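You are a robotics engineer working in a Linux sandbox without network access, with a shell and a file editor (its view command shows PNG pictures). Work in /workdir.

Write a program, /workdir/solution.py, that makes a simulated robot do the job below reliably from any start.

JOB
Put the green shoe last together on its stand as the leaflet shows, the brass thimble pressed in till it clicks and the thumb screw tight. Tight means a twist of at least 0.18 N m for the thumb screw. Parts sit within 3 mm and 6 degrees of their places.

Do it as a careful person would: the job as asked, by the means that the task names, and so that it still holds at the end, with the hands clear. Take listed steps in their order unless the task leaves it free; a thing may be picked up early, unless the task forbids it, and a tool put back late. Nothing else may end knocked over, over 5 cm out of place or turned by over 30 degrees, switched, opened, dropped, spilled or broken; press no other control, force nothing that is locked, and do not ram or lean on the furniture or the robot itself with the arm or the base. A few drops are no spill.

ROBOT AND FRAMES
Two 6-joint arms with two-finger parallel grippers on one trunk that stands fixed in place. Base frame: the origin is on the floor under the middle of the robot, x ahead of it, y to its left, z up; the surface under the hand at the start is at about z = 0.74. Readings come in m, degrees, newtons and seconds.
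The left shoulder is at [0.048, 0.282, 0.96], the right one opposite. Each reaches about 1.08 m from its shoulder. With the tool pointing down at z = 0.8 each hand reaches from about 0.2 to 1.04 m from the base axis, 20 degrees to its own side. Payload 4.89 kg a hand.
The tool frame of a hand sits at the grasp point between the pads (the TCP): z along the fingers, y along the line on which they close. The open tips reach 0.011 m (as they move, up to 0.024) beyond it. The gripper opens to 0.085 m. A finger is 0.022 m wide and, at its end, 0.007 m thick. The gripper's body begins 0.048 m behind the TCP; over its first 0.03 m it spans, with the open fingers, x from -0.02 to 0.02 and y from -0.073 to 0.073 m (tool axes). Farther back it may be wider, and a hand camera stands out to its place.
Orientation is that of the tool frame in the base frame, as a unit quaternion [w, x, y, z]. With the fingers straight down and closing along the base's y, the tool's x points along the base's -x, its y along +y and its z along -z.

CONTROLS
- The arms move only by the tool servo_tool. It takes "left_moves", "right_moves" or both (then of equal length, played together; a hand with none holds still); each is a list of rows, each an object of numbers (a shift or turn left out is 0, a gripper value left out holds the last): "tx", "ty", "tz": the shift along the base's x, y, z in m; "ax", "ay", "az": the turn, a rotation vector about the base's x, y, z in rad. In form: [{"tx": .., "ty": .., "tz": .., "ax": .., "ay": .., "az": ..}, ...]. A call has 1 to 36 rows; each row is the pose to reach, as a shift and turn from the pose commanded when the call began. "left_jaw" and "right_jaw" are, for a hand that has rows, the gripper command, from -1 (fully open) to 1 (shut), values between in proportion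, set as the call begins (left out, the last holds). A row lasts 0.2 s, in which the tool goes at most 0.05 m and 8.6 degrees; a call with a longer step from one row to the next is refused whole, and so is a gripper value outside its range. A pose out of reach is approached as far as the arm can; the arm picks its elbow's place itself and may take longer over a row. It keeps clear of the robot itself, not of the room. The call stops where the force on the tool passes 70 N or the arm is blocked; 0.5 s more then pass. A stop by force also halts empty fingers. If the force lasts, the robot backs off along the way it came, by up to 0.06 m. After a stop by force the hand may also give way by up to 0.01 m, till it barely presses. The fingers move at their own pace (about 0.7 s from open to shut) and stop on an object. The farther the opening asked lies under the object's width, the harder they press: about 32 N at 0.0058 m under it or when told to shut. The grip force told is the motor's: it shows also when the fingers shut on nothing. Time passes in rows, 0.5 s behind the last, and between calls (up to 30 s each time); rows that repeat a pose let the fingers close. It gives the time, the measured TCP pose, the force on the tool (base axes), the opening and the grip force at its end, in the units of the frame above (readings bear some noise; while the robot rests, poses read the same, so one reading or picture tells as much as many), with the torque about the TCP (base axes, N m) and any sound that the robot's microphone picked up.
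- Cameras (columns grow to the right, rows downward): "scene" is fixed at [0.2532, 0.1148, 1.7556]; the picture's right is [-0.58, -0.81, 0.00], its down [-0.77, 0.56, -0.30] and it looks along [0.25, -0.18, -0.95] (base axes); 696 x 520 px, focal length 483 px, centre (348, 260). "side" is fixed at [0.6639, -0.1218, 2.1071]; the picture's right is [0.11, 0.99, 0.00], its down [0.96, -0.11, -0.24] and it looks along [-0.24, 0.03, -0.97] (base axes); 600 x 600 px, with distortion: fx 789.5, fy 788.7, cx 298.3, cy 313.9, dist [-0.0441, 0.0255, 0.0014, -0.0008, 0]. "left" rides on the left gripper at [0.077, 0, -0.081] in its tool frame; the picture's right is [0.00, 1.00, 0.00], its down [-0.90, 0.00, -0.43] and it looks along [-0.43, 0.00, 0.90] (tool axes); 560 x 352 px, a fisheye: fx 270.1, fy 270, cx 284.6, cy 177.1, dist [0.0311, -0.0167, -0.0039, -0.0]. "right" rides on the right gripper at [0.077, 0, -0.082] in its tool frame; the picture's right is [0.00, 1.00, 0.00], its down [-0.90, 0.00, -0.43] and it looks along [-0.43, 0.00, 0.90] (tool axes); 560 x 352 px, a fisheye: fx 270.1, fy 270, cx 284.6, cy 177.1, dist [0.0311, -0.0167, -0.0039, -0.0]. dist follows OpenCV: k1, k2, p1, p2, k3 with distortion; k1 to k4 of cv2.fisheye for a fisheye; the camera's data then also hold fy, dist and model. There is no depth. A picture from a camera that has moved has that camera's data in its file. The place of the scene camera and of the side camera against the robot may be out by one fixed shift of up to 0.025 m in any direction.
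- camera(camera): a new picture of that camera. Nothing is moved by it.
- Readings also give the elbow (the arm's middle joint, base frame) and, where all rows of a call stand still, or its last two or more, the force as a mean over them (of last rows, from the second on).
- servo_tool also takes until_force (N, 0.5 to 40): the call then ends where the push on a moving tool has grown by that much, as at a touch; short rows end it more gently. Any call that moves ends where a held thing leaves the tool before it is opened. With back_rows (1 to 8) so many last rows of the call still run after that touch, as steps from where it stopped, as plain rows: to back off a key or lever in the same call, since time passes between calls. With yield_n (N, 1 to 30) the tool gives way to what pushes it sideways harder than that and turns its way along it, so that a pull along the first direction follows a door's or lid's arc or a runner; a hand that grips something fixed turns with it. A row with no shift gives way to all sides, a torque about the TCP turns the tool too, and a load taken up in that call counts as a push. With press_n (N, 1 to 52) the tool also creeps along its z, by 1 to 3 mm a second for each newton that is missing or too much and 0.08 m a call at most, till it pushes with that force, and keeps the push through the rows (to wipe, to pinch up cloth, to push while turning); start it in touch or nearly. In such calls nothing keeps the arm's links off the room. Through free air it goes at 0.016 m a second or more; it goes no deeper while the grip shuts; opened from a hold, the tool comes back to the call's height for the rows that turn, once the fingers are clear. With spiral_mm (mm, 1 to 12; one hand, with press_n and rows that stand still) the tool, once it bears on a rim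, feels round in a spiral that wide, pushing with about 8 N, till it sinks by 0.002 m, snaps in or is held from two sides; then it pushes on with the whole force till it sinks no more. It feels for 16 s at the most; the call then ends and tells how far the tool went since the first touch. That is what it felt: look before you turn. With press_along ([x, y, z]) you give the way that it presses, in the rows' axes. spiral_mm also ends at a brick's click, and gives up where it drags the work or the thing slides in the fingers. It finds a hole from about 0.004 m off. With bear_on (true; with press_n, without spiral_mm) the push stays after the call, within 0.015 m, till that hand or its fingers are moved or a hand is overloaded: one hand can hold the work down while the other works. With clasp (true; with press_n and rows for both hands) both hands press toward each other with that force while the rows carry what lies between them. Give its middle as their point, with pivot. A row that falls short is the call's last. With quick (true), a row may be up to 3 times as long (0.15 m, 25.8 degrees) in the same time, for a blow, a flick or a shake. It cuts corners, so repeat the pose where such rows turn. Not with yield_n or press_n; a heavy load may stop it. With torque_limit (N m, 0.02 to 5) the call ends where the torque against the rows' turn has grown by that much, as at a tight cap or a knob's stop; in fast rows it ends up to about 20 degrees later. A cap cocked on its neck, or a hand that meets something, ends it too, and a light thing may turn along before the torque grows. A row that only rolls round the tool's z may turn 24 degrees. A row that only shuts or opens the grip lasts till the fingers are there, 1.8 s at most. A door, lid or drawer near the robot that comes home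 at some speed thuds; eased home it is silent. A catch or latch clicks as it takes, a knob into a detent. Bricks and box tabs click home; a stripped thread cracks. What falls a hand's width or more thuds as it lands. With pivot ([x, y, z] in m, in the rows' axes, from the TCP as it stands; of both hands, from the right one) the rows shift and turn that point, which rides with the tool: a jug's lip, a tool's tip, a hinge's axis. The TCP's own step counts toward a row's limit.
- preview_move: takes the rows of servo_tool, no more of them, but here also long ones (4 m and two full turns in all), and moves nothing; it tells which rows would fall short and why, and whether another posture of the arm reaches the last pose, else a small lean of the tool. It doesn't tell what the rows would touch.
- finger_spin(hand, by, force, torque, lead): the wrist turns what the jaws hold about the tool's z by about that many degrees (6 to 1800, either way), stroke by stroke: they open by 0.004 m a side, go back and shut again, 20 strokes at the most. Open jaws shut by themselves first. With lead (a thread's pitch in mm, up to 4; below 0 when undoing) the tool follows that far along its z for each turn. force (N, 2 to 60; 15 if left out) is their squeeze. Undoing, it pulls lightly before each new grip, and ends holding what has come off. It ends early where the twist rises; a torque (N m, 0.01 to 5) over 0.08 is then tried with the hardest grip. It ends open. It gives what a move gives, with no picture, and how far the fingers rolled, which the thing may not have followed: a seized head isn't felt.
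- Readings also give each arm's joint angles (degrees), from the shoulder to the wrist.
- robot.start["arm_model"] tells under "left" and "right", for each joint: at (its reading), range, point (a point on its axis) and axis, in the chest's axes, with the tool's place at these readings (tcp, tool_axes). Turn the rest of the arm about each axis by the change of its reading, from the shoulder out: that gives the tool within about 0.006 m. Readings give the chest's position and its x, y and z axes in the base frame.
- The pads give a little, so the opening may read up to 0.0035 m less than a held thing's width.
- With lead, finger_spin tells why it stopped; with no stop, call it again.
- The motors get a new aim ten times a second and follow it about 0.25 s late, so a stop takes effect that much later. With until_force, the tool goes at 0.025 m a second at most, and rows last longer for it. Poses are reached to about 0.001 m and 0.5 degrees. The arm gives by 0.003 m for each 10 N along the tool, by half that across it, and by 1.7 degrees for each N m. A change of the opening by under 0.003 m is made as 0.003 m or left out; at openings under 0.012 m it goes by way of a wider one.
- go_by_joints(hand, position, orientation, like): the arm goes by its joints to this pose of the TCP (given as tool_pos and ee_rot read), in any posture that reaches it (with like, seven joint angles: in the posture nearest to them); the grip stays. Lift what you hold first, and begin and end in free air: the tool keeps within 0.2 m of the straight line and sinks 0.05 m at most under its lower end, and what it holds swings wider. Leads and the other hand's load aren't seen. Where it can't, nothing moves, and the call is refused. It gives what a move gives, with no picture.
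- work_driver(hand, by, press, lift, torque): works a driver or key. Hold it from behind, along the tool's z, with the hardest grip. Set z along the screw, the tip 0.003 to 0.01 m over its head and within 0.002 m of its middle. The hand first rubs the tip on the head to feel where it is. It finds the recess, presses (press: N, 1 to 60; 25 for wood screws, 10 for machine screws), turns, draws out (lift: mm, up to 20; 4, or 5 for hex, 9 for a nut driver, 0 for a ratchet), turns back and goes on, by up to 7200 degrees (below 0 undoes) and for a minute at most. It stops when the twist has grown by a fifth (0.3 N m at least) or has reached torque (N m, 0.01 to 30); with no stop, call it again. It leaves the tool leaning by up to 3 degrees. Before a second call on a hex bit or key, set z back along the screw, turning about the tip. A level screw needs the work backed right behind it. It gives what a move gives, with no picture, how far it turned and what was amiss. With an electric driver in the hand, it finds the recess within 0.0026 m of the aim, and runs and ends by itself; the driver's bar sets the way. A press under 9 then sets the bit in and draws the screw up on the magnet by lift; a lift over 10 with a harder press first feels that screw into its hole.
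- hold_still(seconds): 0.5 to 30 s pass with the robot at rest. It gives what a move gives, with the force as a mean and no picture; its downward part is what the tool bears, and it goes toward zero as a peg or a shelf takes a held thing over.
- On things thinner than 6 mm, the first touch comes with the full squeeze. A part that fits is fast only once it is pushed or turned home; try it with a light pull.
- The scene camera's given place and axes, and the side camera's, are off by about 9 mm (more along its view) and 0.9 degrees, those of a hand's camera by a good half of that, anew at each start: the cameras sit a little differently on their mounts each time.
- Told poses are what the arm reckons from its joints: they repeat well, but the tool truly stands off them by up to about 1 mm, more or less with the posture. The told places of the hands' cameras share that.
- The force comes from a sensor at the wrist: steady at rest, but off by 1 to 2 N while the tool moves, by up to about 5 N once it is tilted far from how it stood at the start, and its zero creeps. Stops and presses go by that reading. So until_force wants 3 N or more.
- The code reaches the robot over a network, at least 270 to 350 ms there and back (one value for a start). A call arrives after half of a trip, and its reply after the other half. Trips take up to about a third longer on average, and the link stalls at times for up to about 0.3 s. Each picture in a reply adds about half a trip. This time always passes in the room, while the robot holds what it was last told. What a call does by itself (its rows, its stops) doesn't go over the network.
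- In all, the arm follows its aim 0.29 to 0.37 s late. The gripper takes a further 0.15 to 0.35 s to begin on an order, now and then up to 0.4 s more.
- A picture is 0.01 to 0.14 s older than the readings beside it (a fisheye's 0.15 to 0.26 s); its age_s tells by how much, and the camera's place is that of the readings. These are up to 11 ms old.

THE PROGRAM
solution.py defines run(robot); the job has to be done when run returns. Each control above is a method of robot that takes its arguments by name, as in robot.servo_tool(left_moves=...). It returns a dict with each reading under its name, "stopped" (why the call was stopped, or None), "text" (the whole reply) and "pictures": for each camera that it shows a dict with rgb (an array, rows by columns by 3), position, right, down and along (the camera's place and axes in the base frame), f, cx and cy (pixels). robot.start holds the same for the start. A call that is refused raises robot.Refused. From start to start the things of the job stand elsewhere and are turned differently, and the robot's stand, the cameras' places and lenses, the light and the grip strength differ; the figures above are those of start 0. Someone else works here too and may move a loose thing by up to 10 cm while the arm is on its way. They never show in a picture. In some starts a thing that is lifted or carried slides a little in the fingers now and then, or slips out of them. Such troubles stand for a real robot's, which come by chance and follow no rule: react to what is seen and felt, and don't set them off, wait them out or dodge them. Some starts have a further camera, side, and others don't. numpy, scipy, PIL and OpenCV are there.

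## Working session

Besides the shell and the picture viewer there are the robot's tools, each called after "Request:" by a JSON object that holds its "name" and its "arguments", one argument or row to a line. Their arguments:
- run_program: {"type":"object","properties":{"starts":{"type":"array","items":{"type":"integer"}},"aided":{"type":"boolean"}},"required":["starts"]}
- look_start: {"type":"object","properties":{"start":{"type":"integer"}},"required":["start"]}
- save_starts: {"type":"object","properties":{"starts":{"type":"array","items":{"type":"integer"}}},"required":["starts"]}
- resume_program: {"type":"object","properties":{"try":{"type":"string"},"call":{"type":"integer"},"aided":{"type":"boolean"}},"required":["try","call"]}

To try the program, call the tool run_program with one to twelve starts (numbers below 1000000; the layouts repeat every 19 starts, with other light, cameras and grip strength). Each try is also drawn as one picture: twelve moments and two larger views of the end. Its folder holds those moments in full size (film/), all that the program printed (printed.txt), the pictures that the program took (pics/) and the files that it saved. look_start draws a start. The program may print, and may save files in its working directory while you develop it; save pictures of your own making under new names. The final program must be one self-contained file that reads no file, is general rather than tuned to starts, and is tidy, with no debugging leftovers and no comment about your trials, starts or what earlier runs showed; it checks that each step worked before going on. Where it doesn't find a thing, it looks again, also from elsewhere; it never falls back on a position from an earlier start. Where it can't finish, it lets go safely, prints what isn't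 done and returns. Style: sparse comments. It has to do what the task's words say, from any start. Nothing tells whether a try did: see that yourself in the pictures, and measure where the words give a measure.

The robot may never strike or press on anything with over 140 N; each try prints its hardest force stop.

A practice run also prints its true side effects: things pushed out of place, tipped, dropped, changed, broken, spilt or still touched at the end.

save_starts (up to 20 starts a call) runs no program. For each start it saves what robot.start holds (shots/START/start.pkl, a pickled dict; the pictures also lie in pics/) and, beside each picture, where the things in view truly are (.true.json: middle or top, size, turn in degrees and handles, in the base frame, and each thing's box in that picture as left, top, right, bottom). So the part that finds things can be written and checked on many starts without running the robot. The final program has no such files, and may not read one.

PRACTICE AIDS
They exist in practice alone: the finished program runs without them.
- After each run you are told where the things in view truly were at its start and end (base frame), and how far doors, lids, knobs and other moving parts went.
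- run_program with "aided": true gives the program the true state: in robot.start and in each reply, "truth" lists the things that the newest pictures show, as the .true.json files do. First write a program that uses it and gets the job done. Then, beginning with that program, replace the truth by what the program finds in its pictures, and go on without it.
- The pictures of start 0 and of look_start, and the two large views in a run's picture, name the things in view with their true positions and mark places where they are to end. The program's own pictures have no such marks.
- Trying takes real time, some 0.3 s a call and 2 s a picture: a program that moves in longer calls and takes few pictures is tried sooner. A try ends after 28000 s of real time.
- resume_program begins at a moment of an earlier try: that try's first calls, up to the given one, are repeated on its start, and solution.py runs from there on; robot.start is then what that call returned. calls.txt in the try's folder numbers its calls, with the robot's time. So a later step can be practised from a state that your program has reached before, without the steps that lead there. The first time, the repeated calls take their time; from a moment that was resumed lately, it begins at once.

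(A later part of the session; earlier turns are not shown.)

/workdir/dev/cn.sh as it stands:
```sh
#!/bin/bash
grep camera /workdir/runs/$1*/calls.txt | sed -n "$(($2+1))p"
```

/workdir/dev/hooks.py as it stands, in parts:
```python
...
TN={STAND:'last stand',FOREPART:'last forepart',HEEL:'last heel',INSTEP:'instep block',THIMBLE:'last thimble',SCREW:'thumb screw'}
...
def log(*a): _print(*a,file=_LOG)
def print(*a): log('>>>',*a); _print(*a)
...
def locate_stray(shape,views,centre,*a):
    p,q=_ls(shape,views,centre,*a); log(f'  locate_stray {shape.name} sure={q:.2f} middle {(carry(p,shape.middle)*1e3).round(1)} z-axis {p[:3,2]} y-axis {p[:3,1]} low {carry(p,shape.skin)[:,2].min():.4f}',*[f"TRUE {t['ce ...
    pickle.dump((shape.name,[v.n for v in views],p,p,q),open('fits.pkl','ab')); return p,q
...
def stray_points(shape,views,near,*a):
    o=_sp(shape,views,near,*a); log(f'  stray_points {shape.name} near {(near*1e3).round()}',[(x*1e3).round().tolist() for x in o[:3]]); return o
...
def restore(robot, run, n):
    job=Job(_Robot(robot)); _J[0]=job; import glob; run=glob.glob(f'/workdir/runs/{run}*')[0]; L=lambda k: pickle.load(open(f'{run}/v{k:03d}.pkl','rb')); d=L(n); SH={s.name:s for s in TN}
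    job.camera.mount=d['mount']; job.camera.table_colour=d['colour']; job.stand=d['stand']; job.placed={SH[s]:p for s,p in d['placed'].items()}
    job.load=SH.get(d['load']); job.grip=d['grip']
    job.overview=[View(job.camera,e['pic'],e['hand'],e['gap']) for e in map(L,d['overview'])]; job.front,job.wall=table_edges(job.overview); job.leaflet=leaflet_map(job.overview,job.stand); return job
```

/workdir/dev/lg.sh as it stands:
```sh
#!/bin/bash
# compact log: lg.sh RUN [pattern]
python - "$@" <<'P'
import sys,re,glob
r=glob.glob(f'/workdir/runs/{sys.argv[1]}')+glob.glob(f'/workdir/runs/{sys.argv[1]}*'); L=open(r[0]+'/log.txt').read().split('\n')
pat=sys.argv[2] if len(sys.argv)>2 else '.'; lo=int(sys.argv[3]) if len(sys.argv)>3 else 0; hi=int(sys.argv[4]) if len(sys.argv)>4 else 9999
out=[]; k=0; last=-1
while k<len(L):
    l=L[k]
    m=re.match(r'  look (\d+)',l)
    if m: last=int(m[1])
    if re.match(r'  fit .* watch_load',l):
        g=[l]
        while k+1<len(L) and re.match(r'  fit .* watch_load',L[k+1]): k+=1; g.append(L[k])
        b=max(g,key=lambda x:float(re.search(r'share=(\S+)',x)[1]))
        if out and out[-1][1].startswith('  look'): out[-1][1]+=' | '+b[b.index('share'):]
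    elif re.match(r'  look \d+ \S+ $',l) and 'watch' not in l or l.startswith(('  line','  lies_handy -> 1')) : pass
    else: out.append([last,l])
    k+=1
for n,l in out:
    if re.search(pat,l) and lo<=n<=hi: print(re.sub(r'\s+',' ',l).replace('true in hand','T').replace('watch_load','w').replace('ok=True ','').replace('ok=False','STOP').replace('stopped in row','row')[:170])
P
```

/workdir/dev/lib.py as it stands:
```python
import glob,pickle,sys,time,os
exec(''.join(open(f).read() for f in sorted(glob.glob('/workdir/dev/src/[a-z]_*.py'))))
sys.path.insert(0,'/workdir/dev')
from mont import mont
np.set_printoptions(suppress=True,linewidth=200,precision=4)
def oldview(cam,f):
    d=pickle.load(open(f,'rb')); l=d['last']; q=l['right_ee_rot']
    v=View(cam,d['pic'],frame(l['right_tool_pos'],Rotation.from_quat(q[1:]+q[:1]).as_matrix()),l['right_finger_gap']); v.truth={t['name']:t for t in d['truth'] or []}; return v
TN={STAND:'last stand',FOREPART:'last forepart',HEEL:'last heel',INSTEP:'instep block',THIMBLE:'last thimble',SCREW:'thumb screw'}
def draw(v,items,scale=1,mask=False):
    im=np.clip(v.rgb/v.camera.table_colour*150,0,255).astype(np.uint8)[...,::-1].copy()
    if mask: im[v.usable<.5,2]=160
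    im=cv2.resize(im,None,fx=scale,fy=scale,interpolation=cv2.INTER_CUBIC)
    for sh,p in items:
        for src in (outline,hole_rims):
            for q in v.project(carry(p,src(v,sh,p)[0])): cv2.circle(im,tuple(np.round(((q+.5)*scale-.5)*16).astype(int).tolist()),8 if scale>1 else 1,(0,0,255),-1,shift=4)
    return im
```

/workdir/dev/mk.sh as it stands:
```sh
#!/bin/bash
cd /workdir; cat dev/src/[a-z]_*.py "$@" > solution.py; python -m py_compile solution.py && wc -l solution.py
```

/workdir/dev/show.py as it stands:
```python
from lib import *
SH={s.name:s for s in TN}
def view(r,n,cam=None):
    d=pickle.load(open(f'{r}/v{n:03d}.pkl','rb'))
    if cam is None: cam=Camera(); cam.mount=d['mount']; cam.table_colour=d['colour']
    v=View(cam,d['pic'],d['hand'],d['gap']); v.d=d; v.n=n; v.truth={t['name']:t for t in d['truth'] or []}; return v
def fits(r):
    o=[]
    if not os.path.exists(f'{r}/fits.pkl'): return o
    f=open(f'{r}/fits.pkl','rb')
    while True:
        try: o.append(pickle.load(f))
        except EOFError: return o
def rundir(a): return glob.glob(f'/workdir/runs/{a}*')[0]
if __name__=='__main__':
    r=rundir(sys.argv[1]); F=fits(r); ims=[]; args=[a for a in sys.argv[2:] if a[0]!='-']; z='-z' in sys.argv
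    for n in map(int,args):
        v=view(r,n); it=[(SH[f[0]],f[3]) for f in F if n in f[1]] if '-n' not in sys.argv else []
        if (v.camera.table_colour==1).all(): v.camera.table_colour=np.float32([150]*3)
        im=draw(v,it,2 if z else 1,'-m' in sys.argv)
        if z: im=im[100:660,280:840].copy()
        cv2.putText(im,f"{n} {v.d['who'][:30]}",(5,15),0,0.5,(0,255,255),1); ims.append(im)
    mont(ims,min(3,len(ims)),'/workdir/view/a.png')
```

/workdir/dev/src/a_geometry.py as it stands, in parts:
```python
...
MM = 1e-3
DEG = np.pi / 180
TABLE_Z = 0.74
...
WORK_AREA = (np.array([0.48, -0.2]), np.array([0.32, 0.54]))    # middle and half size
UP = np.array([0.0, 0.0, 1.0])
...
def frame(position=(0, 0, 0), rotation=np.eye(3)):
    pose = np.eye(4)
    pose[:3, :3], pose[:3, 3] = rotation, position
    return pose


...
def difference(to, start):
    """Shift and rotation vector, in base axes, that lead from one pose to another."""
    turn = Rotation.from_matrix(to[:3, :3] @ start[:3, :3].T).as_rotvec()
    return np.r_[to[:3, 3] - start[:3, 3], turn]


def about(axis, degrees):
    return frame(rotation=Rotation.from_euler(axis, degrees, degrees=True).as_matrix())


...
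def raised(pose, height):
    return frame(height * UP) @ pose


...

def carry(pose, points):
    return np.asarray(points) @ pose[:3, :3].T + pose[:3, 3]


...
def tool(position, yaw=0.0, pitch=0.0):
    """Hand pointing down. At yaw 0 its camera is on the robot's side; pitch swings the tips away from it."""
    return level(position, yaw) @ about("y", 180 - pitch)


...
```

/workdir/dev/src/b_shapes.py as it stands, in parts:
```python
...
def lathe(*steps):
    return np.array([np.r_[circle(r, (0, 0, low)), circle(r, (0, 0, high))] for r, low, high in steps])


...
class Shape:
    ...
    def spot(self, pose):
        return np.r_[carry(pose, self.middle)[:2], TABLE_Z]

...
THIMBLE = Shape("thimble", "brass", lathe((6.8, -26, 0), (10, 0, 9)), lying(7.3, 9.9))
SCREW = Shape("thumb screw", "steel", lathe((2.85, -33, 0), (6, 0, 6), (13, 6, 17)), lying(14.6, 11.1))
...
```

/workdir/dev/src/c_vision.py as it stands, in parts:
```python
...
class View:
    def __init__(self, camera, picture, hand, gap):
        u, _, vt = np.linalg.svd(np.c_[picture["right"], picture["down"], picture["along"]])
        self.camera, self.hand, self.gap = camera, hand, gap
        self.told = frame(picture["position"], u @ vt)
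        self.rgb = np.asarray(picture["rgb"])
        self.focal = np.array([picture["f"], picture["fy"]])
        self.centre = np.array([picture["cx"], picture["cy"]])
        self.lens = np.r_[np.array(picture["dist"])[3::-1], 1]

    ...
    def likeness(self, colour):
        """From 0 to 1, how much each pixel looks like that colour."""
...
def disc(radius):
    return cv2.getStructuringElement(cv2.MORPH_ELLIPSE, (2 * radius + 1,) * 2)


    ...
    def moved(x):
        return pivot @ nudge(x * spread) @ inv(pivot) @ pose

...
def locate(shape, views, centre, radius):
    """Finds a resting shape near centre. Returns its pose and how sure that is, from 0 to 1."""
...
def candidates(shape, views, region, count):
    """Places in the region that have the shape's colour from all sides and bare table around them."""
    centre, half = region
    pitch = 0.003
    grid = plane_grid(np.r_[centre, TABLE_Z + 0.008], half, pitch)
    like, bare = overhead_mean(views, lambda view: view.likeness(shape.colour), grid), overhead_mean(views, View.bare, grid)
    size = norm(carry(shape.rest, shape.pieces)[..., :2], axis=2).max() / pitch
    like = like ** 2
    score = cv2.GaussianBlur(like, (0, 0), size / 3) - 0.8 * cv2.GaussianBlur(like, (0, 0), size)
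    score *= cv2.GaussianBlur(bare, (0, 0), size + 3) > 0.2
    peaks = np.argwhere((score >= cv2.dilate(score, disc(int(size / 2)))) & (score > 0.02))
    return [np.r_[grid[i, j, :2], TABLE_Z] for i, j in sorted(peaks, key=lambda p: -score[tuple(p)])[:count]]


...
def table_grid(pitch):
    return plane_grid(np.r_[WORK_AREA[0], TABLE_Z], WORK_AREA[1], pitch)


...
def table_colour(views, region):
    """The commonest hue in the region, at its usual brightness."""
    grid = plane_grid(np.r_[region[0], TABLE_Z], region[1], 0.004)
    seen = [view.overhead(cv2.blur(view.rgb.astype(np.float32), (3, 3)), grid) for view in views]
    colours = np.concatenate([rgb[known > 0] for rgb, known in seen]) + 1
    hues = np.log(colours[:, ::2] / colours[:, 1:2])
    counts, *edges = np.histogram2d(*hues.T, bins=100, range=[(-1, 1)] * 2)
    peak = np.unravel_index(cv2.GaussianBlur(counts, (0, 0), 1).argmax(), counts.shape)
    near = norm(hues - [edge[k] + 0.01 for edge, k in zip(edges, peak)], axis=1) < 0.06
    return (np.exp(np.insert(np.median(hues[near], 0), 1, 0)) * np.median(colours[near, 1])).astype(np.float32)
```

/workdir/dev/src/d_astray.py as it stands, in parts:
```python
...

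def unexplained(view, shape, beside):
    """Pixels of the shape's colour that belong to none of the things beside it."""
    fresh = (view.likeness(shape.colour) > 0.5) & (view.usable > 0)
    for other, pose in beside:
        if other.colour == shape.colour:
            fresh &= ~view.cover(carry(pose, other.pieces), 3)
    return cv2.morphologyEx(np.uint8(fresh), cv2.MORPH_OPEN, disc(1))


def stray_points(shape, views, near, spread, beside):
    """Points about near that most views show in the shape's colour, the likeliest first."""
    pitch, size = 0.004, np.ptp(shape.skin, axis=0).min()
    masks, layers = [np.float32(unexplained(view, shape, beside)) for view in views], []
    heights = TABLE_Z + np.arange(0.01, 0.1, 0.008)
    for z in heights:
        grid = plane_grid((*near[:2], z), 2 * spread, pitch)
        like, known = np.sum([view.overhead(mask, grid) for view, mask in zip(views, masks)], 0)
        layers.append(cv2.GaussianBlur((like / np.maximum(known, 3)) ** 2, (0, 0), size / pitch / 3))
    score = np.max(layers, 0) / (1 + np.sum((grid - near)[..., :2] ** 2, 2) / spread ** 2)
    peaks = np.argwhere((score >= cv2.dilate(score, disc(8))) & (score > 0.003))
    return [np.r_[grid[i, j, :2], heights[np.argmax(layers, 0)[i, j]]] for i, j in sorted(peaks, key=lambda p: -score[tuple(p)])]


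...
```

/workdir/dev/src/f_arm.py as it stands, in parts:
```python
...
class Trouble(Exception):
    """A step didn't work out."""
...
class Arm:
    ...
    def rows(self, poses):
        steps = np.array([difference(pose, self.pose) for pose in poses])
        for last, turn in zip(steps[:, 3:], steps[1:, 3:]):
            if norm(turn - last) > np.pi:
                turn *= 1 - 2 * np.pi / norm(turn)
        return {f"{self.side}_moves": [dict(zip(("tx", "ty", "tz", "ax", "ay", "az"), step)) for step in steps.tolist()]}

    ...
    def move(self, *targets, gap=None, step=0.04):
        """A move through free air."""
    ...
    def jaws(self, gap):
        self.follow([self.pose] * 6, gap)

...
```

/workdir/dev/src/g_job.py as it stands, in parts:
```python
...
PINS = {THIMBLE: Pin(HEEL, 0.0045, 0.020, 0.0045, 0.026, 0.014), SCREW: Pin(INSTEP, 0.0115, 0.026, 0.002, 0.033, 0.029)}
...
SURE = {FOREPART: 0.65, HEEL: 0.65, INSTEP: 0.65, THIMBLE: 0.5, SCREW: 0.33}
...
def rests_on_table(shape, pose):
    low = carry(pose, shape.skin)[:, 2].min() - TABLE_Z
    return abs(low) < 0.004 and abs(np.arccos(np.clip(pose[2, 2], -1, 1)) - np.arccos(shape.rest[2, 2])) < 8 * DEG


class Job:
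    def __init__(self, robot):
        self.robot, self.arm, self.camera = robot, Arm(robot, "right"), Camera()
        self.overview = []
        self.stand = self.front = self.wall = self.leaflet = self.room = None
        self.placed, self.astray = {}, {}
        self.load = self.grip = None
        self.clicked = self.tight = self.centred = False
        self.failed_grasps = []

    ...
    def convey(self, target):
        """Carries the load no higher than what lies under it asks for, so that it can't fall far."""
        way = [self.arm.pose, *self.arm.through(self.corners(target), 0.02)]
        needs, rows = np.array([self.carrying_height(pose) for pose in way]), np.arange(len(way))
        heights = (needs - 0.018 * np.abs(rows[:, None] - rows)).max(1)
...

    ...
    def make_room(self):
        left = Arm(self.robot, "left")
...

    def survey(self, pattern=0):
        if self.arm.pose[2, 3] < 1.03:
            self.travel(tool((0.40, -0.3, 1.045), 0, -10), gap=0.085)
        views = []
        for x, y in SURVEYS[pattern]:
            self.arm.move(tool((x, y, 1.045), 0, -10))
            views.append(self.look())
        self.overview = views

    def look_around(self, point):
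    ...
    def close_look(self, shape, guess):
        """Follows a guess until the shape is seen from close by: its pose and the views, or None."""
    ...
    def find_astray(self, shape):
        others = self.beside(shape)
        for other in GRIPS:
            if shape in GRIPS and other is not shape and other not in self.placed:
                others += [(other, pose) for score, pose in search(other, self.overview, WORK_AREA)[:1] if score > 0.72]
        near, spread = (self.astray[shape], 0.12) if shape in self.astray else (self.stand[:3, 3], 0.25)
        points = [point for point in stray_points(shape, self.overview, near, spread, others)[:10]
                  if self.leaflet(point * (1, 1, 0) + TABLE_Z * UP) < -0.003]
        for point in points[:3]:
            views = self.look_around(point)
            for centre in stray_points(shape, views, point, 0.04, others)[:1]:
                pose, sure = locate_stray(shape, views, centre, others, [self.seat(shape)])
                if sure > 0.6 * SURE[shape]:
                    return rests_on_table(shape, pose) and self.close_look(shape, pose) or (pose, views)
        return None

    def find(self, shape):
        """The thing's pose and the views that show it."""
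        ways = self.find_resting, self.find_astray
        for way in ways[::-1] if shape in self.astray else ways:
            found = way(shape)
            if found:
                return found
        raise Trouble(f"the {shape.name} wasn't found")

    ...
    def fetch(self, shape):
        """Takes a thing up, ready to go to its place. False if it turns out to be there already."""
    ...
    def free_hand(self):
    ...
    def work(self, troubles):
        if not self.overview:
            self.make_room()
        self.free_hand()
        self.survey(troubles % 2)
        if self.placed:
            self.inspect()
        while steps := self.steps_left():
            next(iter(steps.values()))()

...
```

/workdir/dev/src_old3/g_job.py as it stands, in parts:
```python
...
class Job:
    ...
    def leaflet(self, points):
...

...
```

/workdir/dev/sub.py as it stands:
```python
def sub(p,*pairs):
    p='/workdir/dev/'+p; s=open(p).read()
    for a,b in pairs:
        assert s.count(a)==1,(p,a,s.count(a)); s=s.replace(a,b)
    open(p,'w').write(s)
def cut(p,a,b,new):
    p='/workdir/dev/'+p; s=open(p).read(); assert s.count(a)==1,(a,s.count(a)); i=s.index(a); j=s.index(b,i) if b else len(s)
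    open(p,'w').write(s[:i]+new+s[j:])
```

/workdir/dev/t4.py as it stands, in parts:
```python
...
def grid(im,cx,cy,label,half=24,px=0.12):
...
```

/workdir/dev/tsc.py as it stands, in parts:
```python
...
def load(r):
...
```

View /workdir/view/a.png

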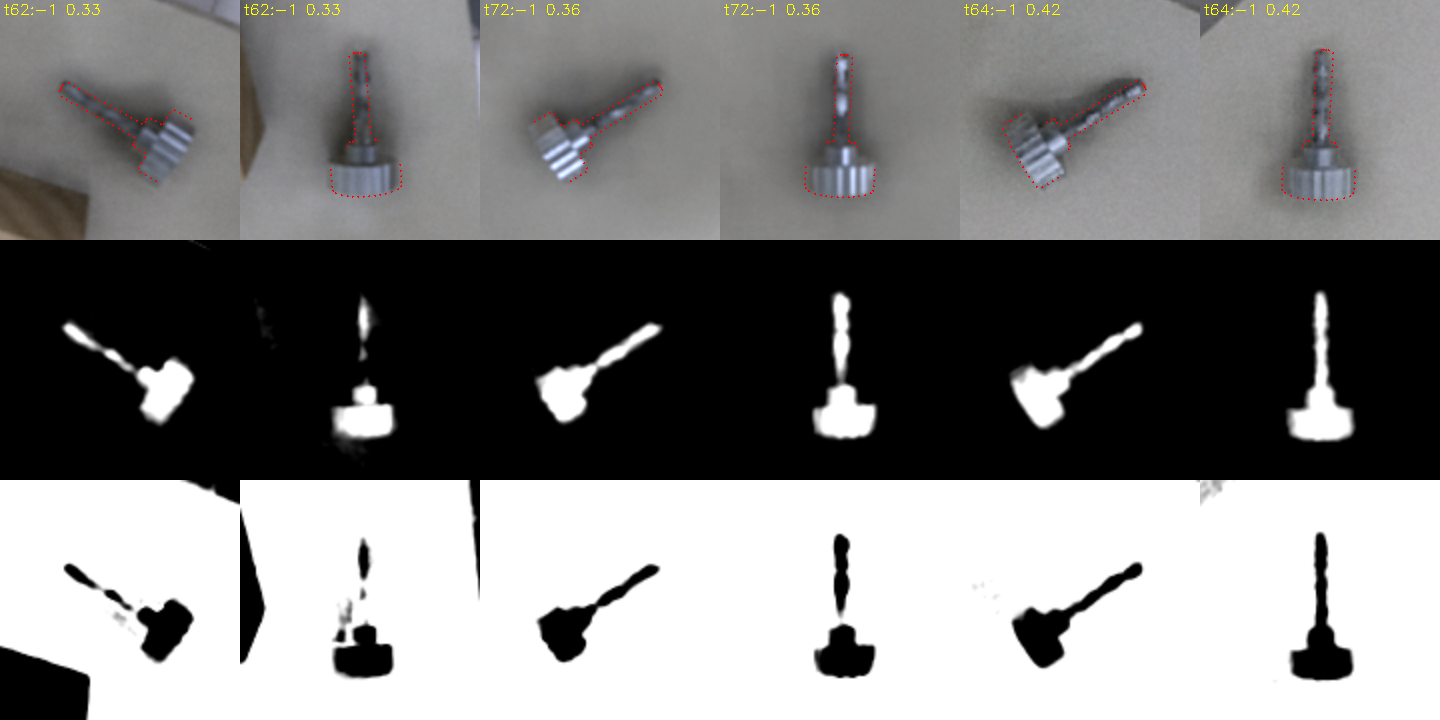

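```bash
cd /workdir/dev; python - <<'P'
from sub import *
sub('src/b_shapes.py',("\nPLUGS =","""# The screw as it looks when it stands on its head, whose rim then mirrors the table.
UPENDED = Shape("thumb screw", "steel", lathe((2.85, -33, 0), (6, 0, 6), (13, 6, 7)), frame(0.017 * UP) @ about("y", 180))

PLUGS ="""))
cut('src/g_job.py','        for point in points[:3]:','    def find(self','''        finds = []
        for point in points[:3]:
            views = self.look_around(point)
            for centre in stray_points(shape, views, point, 0.04, others)[:1]:
                finds.append((*locate_stray(shape, views, centre, others, [self.seat(shape)]), views))
                if shape is SCREW:
                    finds += [(*locate(form, views, shape.spot(frame(centre - shape.middle)), 0.02), views) for form in (SCREW, UPENDED)]
            if any(sure > 0.6 for _, sure, _ in finds):
                break
        for pose, sure, views in sorted(finds, key=lambda find: -find[1])[:1]:
            if sure > 0.6 * SURE[shape]:
                return rests_on_table(shape, pose) and self.close_look(shape, pose) or (pose, views)
        return None

''')
P
cat > r6.py <<'P'
def run(robot):
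    import os
    RUN,N,SEED,shape=open('/workdir/dev/r6.txt').read().split(); shape={'s':SCREW,'t':THIMBLE}[shape]
    job=restore(robot,RUN,int(N)); a=job.arm; rng=np.random.default_rng(int(SEED)); fails=0; drops=0
    while fails<3 and drops<8:
        try:
            job.free_hand()
            if drops or fails: job.survey(fails%2)
            if shape in job.astray and not fails:
                t=[t for v in job.overview for t in v.truth if t['name']==TN[shape]]
                if not t: log('RESULT gone'); break
                c=np.array(t[0]['centre']); V=job.look_around(c); L=carry(inv(job.stand),c)
                log('RESULT',drops,(L*1e3).round(),t[0]['tilt']); pickle.dump(([v.n for v in job.overview],[v.n for v in V],t[0],job.astray[shape]),open('cases.pkl','ab'))
            if not job.fetch(shape): log('RESULT seated'); break
            fails=0
            seat, pin = job.seat(shape), PINS[shape]
            slant = tool((0, 0, 0), 0, -np.arctan2(job.grip[0, 2], -job.grip[2, 2]) / DEG)
            entry = frame(seat[:3, 3] + pin.length * UP - carry(slant, job.grip[:3, 3])) @ slant
            p=frame((rng.uniform(-0.055,0.01),rng.uniform(-0.07,0.07),0.025))@entry@about('y',rng.uniform(0,25))
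            job.convey(p); a.jaws(0.05); job.load=None; job.astray[shape]=a.pose[:3,3]; drops+=1
        except Trouble as e: log('RESULT',e); fails+=1
P
grep -n "look .*search\|search thumb" ../runs/025_start72/log.txt | head; python - <<'P'
from show import *
for run in ('025_start72','025_start64','025_start69'):
    r=rundir(run); f=[f for f in fits(r) if f[0]=='thumb screw'][0]; n=f[1][0]-1; print(run,n,view(r,n).d['who'],list(view(r,n).d['placed']),os.popen(f'./cn.sh {run} {n}').read()[:40])
P
```

```text
97:  search thumb screw [(0.48, [349.0, 95.0]), (0.25, [602.0, 278.0]), (0.2, [650.0, -41.0]), (0.17, [578.0, -6.0])]
025_start72 44 inspect<press_thimble ['forepart', 'heel', 'instep block', 'thimble'] 171 378.4 s camera

025_start64 44 inspect<press_thimble ['forepart', 'heel', 'instep block', 'thimble'] 172 370.4 s camera

025_start69 47 inspect<press_thimble ['forepart', 'heel', 'instep block', 'thimble'] 179 415.2 s camera
```

```bash
cd /workdir/dev; python - <<'P'
from sub import *
sub('src/a_geometry.py',("def carry(pose, points):","def on_table(point):\n    return np.r_[point[:2], TABLE_Z]\n\n\ndef carry(pose, points):"))
sub('src/b_shapes.py',("return np.r_[carry(pose, self.middle)[:2], TABLE_Z]","return on_table(carry(pose, self.middle))"))
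sub('src/c_vision.py',("np.r_[WORK_AREA[0], TABLE_Z]","on_table(WORK_AREA[0])"),("np.r_[grid[i, j, :2], TABLE_Z]","on_table(grid[i, j])"),("np.r_[region[0], TABLE_Z]","on_table(region[0])"))
sub('src/g_job.py',("shape.spot(frame(centre - shape.middle))","on_table(centre)"),("self.leaflet(point * (1, 1, 0) + TABLE_Z * UP)","self.leaflet(on_table(point))"))
P
echo "025_start72 44 1 s" > r6.txt; ./mk.sh dev/hooks.py dev/r6.py
```

```text
1577 solution.py
```

Request:
{"name": "resume_program", "arguments": {
  "try": "025_start72",
  "call": 171,
  "aided": true
}}

```text
start 72: the program ran to its end; ended at 1374 s after 485 calls; force stops 0; side effects: none; picture: runs/026_start72/film.png
truly, at the start (base frame, m): last stand middle [0.531, -0.056, 0.757], turned 9.0 degrees; last forepart middle [0.435, -0.296, 0.762], turned 140.0 degrees; last heel middle [0.421, 0.164, 0.77], turned -96.0 degrees; instep block middle [0.52, 0.171, 0.753], turned 168.0 degrees; last thimble middle [0.4, -0.152, 0.749], turned -45.0 degrees; thumb screw middle [0.35, 0.094, 0.749], turned -114.0 degrees; side panel middle [0.507, 0.286, 0.757], turned -90.0 degrees; toe cap middle [0.582, 0.33, 0.757], turned -90.0 degrees; eyestay middle [0.45, 0.33, 0.757], turned 0.0 degrees; overlay board middle [0.495, 0.33, 0.748], turned -90.0 degrees; leaflet middle [0.747, -0.075, 0.873], turned -84.0 degrees; eyestay middle [0.4, 0.33, 0.757], turned 0.0 degrees; side panel middle [0.507, 0.374, 0.757], turned 90.0 degrees; parts block middle [0.38, -0.04, 0.761], turned -90.0 degrees
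truly, at the end (base frame, m): last stand middle [0.531, -0.056, 0.757], turned 9.0 degrees; last forepart middle [0.523, -0.017, 0.78], turned 9.0 degrees; last heel middle [0.542, -0.121, 0.788], turned 10.0 degrees; instep block middle [0.532, -0.057, 0.804], turned 9.0 degrees; last thimble middle [0.543, -0.124, 0.81], turned 90.0 degrees; thumb screw middle [0.651, -0.156, 0.753], turned -178.0 degrees; leaflet middle [0.753, -0.075, 0.873], turned -85.0 degrees; parts block middle [0.38, -0.04, 0.761], turned -90.0 degrees; clamp button middle [0.33, 0.51, 0.746], turned -90.0 degrees; stitching pallet middle [0.49, 0.57, 0.752], turned -90.0 degrees; side panel middle [0.507, 0.374, 0.757], turned 90.0 degrees; eyestay middle [0.4, 0.33, 0.757], turned 0.0 degrees; eyestay middle [0.45, 0.33, 0.757], turned 0.0 degrees; side panel middle [0.507, 0.286, 0.757], turned -90.0 degrees; overlay board middle [0.495, 0.33, 0.748], turned -90.0 degrees; toe cap middle [0.582, 0.33, 0.757], turned -88.0 degrees
```

```bash
cd /workdir/dev; ./lg.sh 026 "RESULT|locate" | cut -c1-175
```

```text
 locate thumb screw sure=0.45 at [349.3 95.7 740. ] yaw 1.2 moved 2
RESULT 1 [103. 270. -9.] 76
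 locate_stray thumb screw sure=0.26 middle [467.6 -12.2 757. ] z-axis [ 0.28 -0.96 -0.05] y-axis [-0.89 -0.24 -0.39] low 0.7429 TRUE [0.589, 0.227, 0.749] tilt 76
 locate thumb screw sure=0.17 at [469.2 -13.3 740. ] yaw 100.3 moved 3
 locate thumb screw sure=0.16 at [475.8 -18.3 740. ] yaw 23.2 moved 7
 locate_stray thumb screw sure=0.18 middle [575.9 -16.8 760.7] z-axis [-0.38 0.92 0.1 ] y-axis [0.91 0.36 0.18] low 0.7492 TRUE [0.589, 0.227, 0.749] tilt 76
 locate thumb screw sure=0.14 at [578.9 -9.2 740. ] yaw 113.0 moved 8
 locate thumb screw sure=0.09 at [573.8 -13.3 740. ] yaw -127.9 moved 4
 locate_stray thumb screw sure=0.55 middle [642.4 8.1 748. ] z-axis [-0.12 0.99 0.05] y-axis [ 0.96 0.13 -0.23] low 0.7357 TRUE [0.589, 0.227, 0.749] tilt 76
 locate thumb screw sure=0.33 at [639.8 29.7 740. ] yaw -90.7 moved 10
 locate thumb screw sure=0.11 at [649.1 17.9 740. ] yaw 94.3 moved 9
RESULT the fingers missed the thumb screw
 locate_stray thumb screw sure=0.21 middle [468. -10.4 756.2] z-axis [ 0.34 -0.93 -0.11] y-axis [0.33 0. 0.94] low 0.7404 TRUE [0.589, 0.227, 0.749] tilt 76
 locate thumb screw sure=0.14 at [472. -19.1 740. ] yaw 83.5 moved 6
 locate thumb screw sure=0.14 at [475.7 -18.3 740. ] yaw 32.8 moved 7
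 locate_stray thumb screw sure=0.18 middle [570.6 -12.4 768.2] z-axis [-0.17 0.96 -0.23] y-axis [0.94 0.23 0.27] low 0.7498 TRUE [0.589, 0.227, 0.749] tilt 76
 locate thumb screw sure=0.13 at [579.1 -21.4 740. ] yaw -101.2 moved 18
 locate thumb screw sure=0.14 at [575.2 -18.4 740. ] yaw 92.7 moved 14
 locate_stray thumb screw sure=0.17 middle [472.2 -16.7 750.8] z-axis [0.05 0.99 0.12] y-axis [ 0.99 -0.03 -0.16] low 0.7397 TRUE [0.589, 0.227, 0.749] tilt 76
 locate thumb screw sure=0.13 at [475.2 59.2 740. ] yaw -9.2 moved 14
 locate thumb screw sure=0.12 at [464.5 54.7 740. ] yaw 76.5 moved 8
RESULT something is in the way to the thumb screw
 locate_stray thumb screw sure=0.22 middle [469.3 -10.4 754.5] z-axis [ 0.4 -0.9 -0.17] y-axis [ 0.24 -0.07 0.97] low 0.7376 TRUE [0.589, 0.227, 0.749] tilt 76
 locate thumb screw sure=0.20 at [472.2 -17.4 740. ] yaw 84.5 moved 5
 locate thumb screw sure=0.16 at [476.2 -19.7 740. ] yaw 99.0 moved 8
 locate_stray thumb screw sure=0.19 middle [571.5 -18. 769.4] z-axis [-0.19 0.96 -0.2 ] y-axis [ 0.96 0.14 -0.22] low 0.7517 TRUE [0.589, 0.227, 0.749] tilt 76
 locate thumb screw sure=0.11 at [579.5 -13.3 740. ] yaw 113.4 moved 9
 locate thumb screw sure=0.10 at [573.9 -11.9 740. ] yaw -5.3 moved 4
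 locate_stray thumb screw sure=0.32 middle [604.5 250.4 756.7] z-axis [-0.28 -0.96 0.02] y-axis [ 0.94 -0.28 -0.2 ] low 0.7441 TRUE [0.589, 0.227, 0.749] tilt 76
 locate thumb screw sure=0.47 at [588.7 226.8 740. ] yaw 27.7 moved 17
 locate thumb screw sure=0.18 at [606.7 233.9 740. ] yaw 52.9 moved 3
 locate thumb screw sure=0.43 at [589.1 225.9 740. ] yaw 28.2 moved 1
 locate thumb screw sure=0.46 at [389.8 107.1 740. ] yaw 86.0 moved 2
RESULT 2 [ 103. -118. -5.] 90
 locate_stray thumb screw sure=0.14 middle [570.8 -15.4 769.5] z-axis [-0.16 0.95 -0.26] y-axis [0.98 0.18 0.04] low 0.7506 TRUE [0.651, -0.156, 0.753] tilt 90
 locate thumb screw sure=0.12 at [579.7 -11.4 740. ] yaw 113.2 moved 7
 locate thumb screw sure=0.14 at [574.4 -11.6 740. ] yaw 52.1 moved 6
 locate_stray thumb screw sure=0.29 middle [466.5 -11.7 756. ] z-axis [ 0.24 -0.96 -0.14] y-axis [-0.89 -0.16 -0.43] low 0.7396 TRUE [0.651, -0.156, 0.753] tilt 90
 locate thumb screw sure=0.16 at [471.9 -15.1 740. ] yaw 84.1 moved 2
 locate thumb screw sure=0.13 at [475.2 -17.1 740. ] yaw 17.3 moved 5
 locate_stray thumb screw sure=0.13 middle [ 485.7 -102.8 781.2] z-axis [ 0.23 -0.46 -0.86] y-axis [-0.82 0.39 -0.42] low 0.7530 TRUE [0.651, -0.156, 0.753] tilt 90
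 locate thumb screw sure=0.13 at [483. -84.3 740. ] yaw 84.5 moved 27
 locate thumb screw sure=0.09 at [ 490. -100.3 740. ] yaw 123.8 moved 10
RESULT something is in the way to the thumb screw
 locate_stray thumb screw sure=0.20 middle [585.1 -72.5 762.2] z-axis [-0.08 -1. -0.01] y-axis [ 0.83 -0.07 0.55] low 0.7491 TRUE [0.651, -0.156, 0.753] tilt 90
 locate thumb screw sure=0.17 at [589.2 -80.7 740. ] yaw -102.8 moved 9
 locate thumb screw sure=0.12 at [585. -85.8 740. ] yaw -47.9 moved 7
 locate_stray thumb screw sure=0.30 middle [466.1 -10.8 756.6] z-axis [ 0.22 -0.97 -0.09] y-axis [ 0.34 0.16 -0.93] low 0.7414 TRUE [0.651, -0.156, 0.753] tilt 90
 locate thumb screw sure=0.25 at [477.8 -15.5 740. ] yaw -84.6 moved 6
 locate thumb screw sure=0.16 at [477.1 -21.4 740. ] yaw -156.4 moved 9
 locate_stray thumb screw sure=0.22 middle [ 581.5 -173. 755.3] z-axis [ 0.88 0.41 -0.24] y-axis [-0.35 0.9 0.25] low 0.7368 TRUE [0.651, -0.156, 0.753] tilt 90
 locate thumb screw sure=0.13 at [ 582.2 -165.3 740. ] yaw 5.8 moved 10
 locate thumb screw sure=0.17 at [ 598.5 -165.9 740. ] yaw 100.9 moved 7
RESULT something is in the way to the thumb screw
 locate_stray thumb screw sure=0.21 middle [571.2 -15.6 768.6] z-axis [-0.18 0.95 -0.24] y-axis [-0.94 -0.1 0.32] low 0.7500 TRUE [0.651, -0.156, 0.753] tilt 90
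 locate thumb screw sure=0.13 at [578.7 -8. 740. ] yaw 113.5 moved 10
 locate thumb screw sure=0.15 at [574.7 -14.9 740. ] yaw 78.1 moved 3
 locate_stray thumb screw sure=0.21 middle [469. -10.5 754.9] z-axis [ 0.38 -0.91 -0.18] y-axis [0.86 0.28 0.42] low 0.7377 TRUE [0.651, -0.156, 0.753] tilt 90
 locate thumb screw sure=0.15 at [474. -10. 740.] yaw -77.2 moved 4
 locate thumb screw sure=0.13 at [474.7 -15.8 740. ] yaw 21.7 moved 4
 locate_stray thumb screw sure=0.27 middle [588.5 -91.9 758.8] z-axis [-0.37 -0.7 0.61] y-axis [-0. -0.66 -0.75] low 0.7413 TRUE [0.651, -0.156, 0.753] tilt 90
 locate thumb screw sure=0.16 at [589.9 -86.9 740. ] yaw -104.8 moved 11
 locate thumb screw sure=0.15 at [ 587.8 -105.1 740. ] yaw -43.0 moved 9
RESULT the fingers missed the thumb screw
```

```bash
cd /workdir/dev; cat > td.py <<'P'
from show import *
def cases(r):
    f=open(r+'/cases.pkl','rb'); o=[]
    while True:
        try: o.append(pickle.load(f))
        except EOFError: return o
if __name__=='__main__':
  r0=rundir('025_start72'); ref=[view(r0,n) for n in view(r0,44).d['overview']]
  r=rundir('026'); rows=[]
  for ov,ar,t,near in cases(r):
    V=[view(r,n) for n in ov]; c=np.array(t['centre'])
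    print([ (difference(a.hand,b.hand)/np.repeat([MM,DEG],3)).round(1).tolist() for a,b in zip(V,ref)][:3])
    idx=np.argsort([norm(v.pose[:2,3]-c[:2]) for v in V])[:2]; row=[]
    for k in idx:
        a,b=(np.log(cv2.GaussianBlur(np.float32(v.rgb),(0,0),0.8)+25) for v in (V[k],ref[k]))
        d=np.maximum(a-cv2.dilate(b,disc(1)),cv2.erode(b,disc(1))-a).max(2).clip(0)
        row.append(np.r_[V[k].rgb[...,::-1],np.dstack([np.uint8((d*1000).clip(0,255))]*3)])
    rows.append(np.hstack(row))
  cv2.imwrite('/workdir/view/a.png',cv2.resize(np.hstack(rows),None,fx=0.8,fy=0.8,interpolation=cv2.INTER_AREA))
P
python td.py
```

```text
[[0.2, -0.1, -0.3, 0.1, -0.3, -0.0], [0.0, -0.5, -0.3, -0.1, 0.1, 0.0], [0.5, 0.3, 1.0, -0.2, 0.7, 0.0]]
[[0.2, 0.0, -0.7, 0.0, -0.3, 0.2], [-0.2, -0.5, 0.1, -0.1, 0.5, -0.3], [0.6, 0.6, 0.0, 0.1, 0.6, -0.4]]
```

View /workdir/view/a.png

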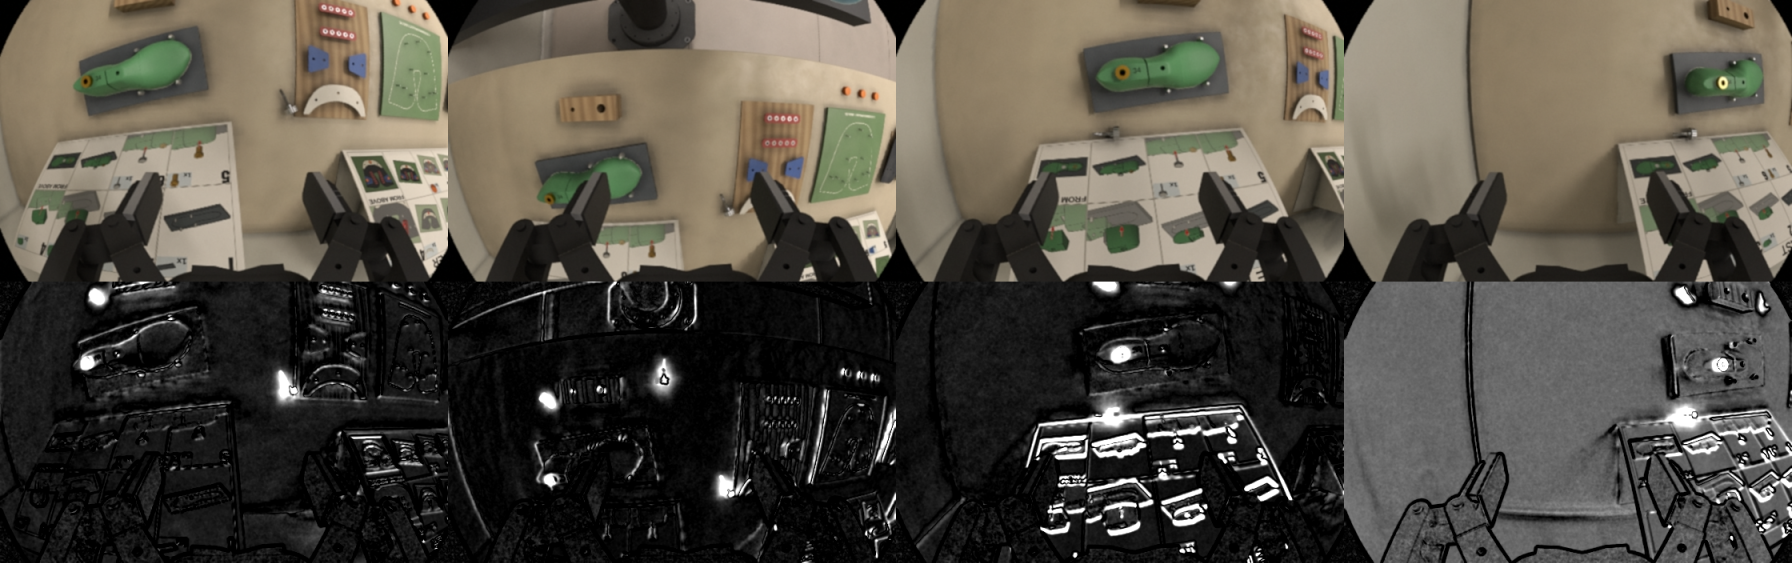

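```bash
cd /workdir/dev; python - <<'P'
from sub import *
sub('src/c_vision.py',("        self.camera, self.hand, self.gap = camera, hand, gap\n","        self.camera, self.hand, self.gap = camera, hand, gap\n        self.earlier = None     # the first view from the same place\n"))
sub('src/d_astray.py',('''def unexplained(view, shape, beside):
    """Pixels of the shape's colour that belong to none of the things beside it."""
    fresh = (view.likeness(shape.colour) > 0.5) & (view.usable > 0)
''','''def unexplained(view, shape, beside, moved=False):
    """Pixels of the shape's colour that belong to none of the things beside it, and are new if it has moved."""
    fresh = (view.likeness(shape.colour) > 0.5) & (view.usable > 0)
    if moved:
        fresh &= cv2.dilate(view.earlier.likeness(shape.colour), disc(3)) < 0.25
'''),
 ("def stray_points(shape, views, near, spread, beside):","def stray_points(shape, views, near, spread, beside, moved=False):"),
 ("np.float32(unexplained(view, shape, beside)) for view in views]","np.float32(unexplained(view, shape, beside, moved)) for view in views]"))
sub('src/g_job.py',("        self.overview = []\n","        self.overview, self.first_surveys = [], {}\n"),
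 ("""        self.overview = views
""","""        for view, earlier in zip(views, self.first_surveys.setdefault(pattern, views)):
            view.earlier = earlier
        self.overview = views
"""),
 ("""            self.make_room()
""","""            self.make_room()
            self.survey(1)
"""),
 ("""        points = [point for point in stray_points(shape, self.overview, near, spread, others)[:10]
                  if self.leaflet(on_table(point)) < -0.003]
""","""        points = stray_points(shape, self.overview, near, spread, others, shape is SCREW and shape in self.astray)
        points = [point for point in points if self.leaflet(on_table(point)) < 0.005]
"""),
 ("(self.astray[shape], 0.12)","(self.astray[shape], 0.18)"))
P
cat > r7.py <<'P'
_convey=Job.convey; _D=[0]; _rng=np.random.default_rng()
def convey(self,target):
    K=3
    if self.load is not SCREW or sys._getframe(1).f_code.co_name!='set_pin': return _convey(self,target)
    _D[0]+=1
    if _D[0]>K: raise SystemExit
    if _D[0]<2: p=frame((_rng.uniform(-0.055,0.01),_rng.uniform(-0.07,0.07),0.012))@target@about('y',_rng.uniform(0,25))
    else:
        side=_rng.choice((-1,1)); at=carry(self.stand,(side*0.045,_rng.uniform(-0.11,-0.02),0))
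        p=tool((0,0,0),_rng.choice((90,-70)),-20); p=frame(at+0.022*UP-carry(p@self.grip,SCREW.middle))@p
    _convey(self,p); self.arm.jaws(0.04); self.arm.move(raised(p,0.05)); self.arm.jaws(0); raise Trouble('DROP')
Job.convey=convey
_fa=Job.find_astray; _F=[0,0]
def find_astray(self,shape):
    if shape is SCREW:
        if _F[0]!=_D[0]:
            _F[:]=_D[0],0
            t=[t for v in self.overview for t in v.truth if t['name']==TN[shape]]
            if not t: log('RESULT gone'); raise SystemExit
            c=np.array(t[0]['centre']); V=self.look_around(c); L=carry(inv(self.stand),c)
            log('RESULT',_D[0],(L*1e3).round(),t[0]['tilt']); pickle.dump(([v.n for v in self.overview],[v.n for v in V],t[0],self.astray[shape],[v.earlier.n for v in self.overview]),open('cases.pkl','ab'))
        _F[1]+=1
        if _F[1]>2: log('RESULT gave up'); raise SystemExit
    return _fa(self,shape)
Job.find_astray=find_astray
_run2=run
def run(robot):
    try: _run2(robot)
    except SystemExit: pass
P
sed -i 's/^def print(\*a): .*/def print(*a): log(">>>",*a); (str(a[0])[:7]=="Trouble") or _print(*a)/' hooks.py; ./mk.sh dev/hooks.py dev/r7.py
```

```text
1591 solution.py
```

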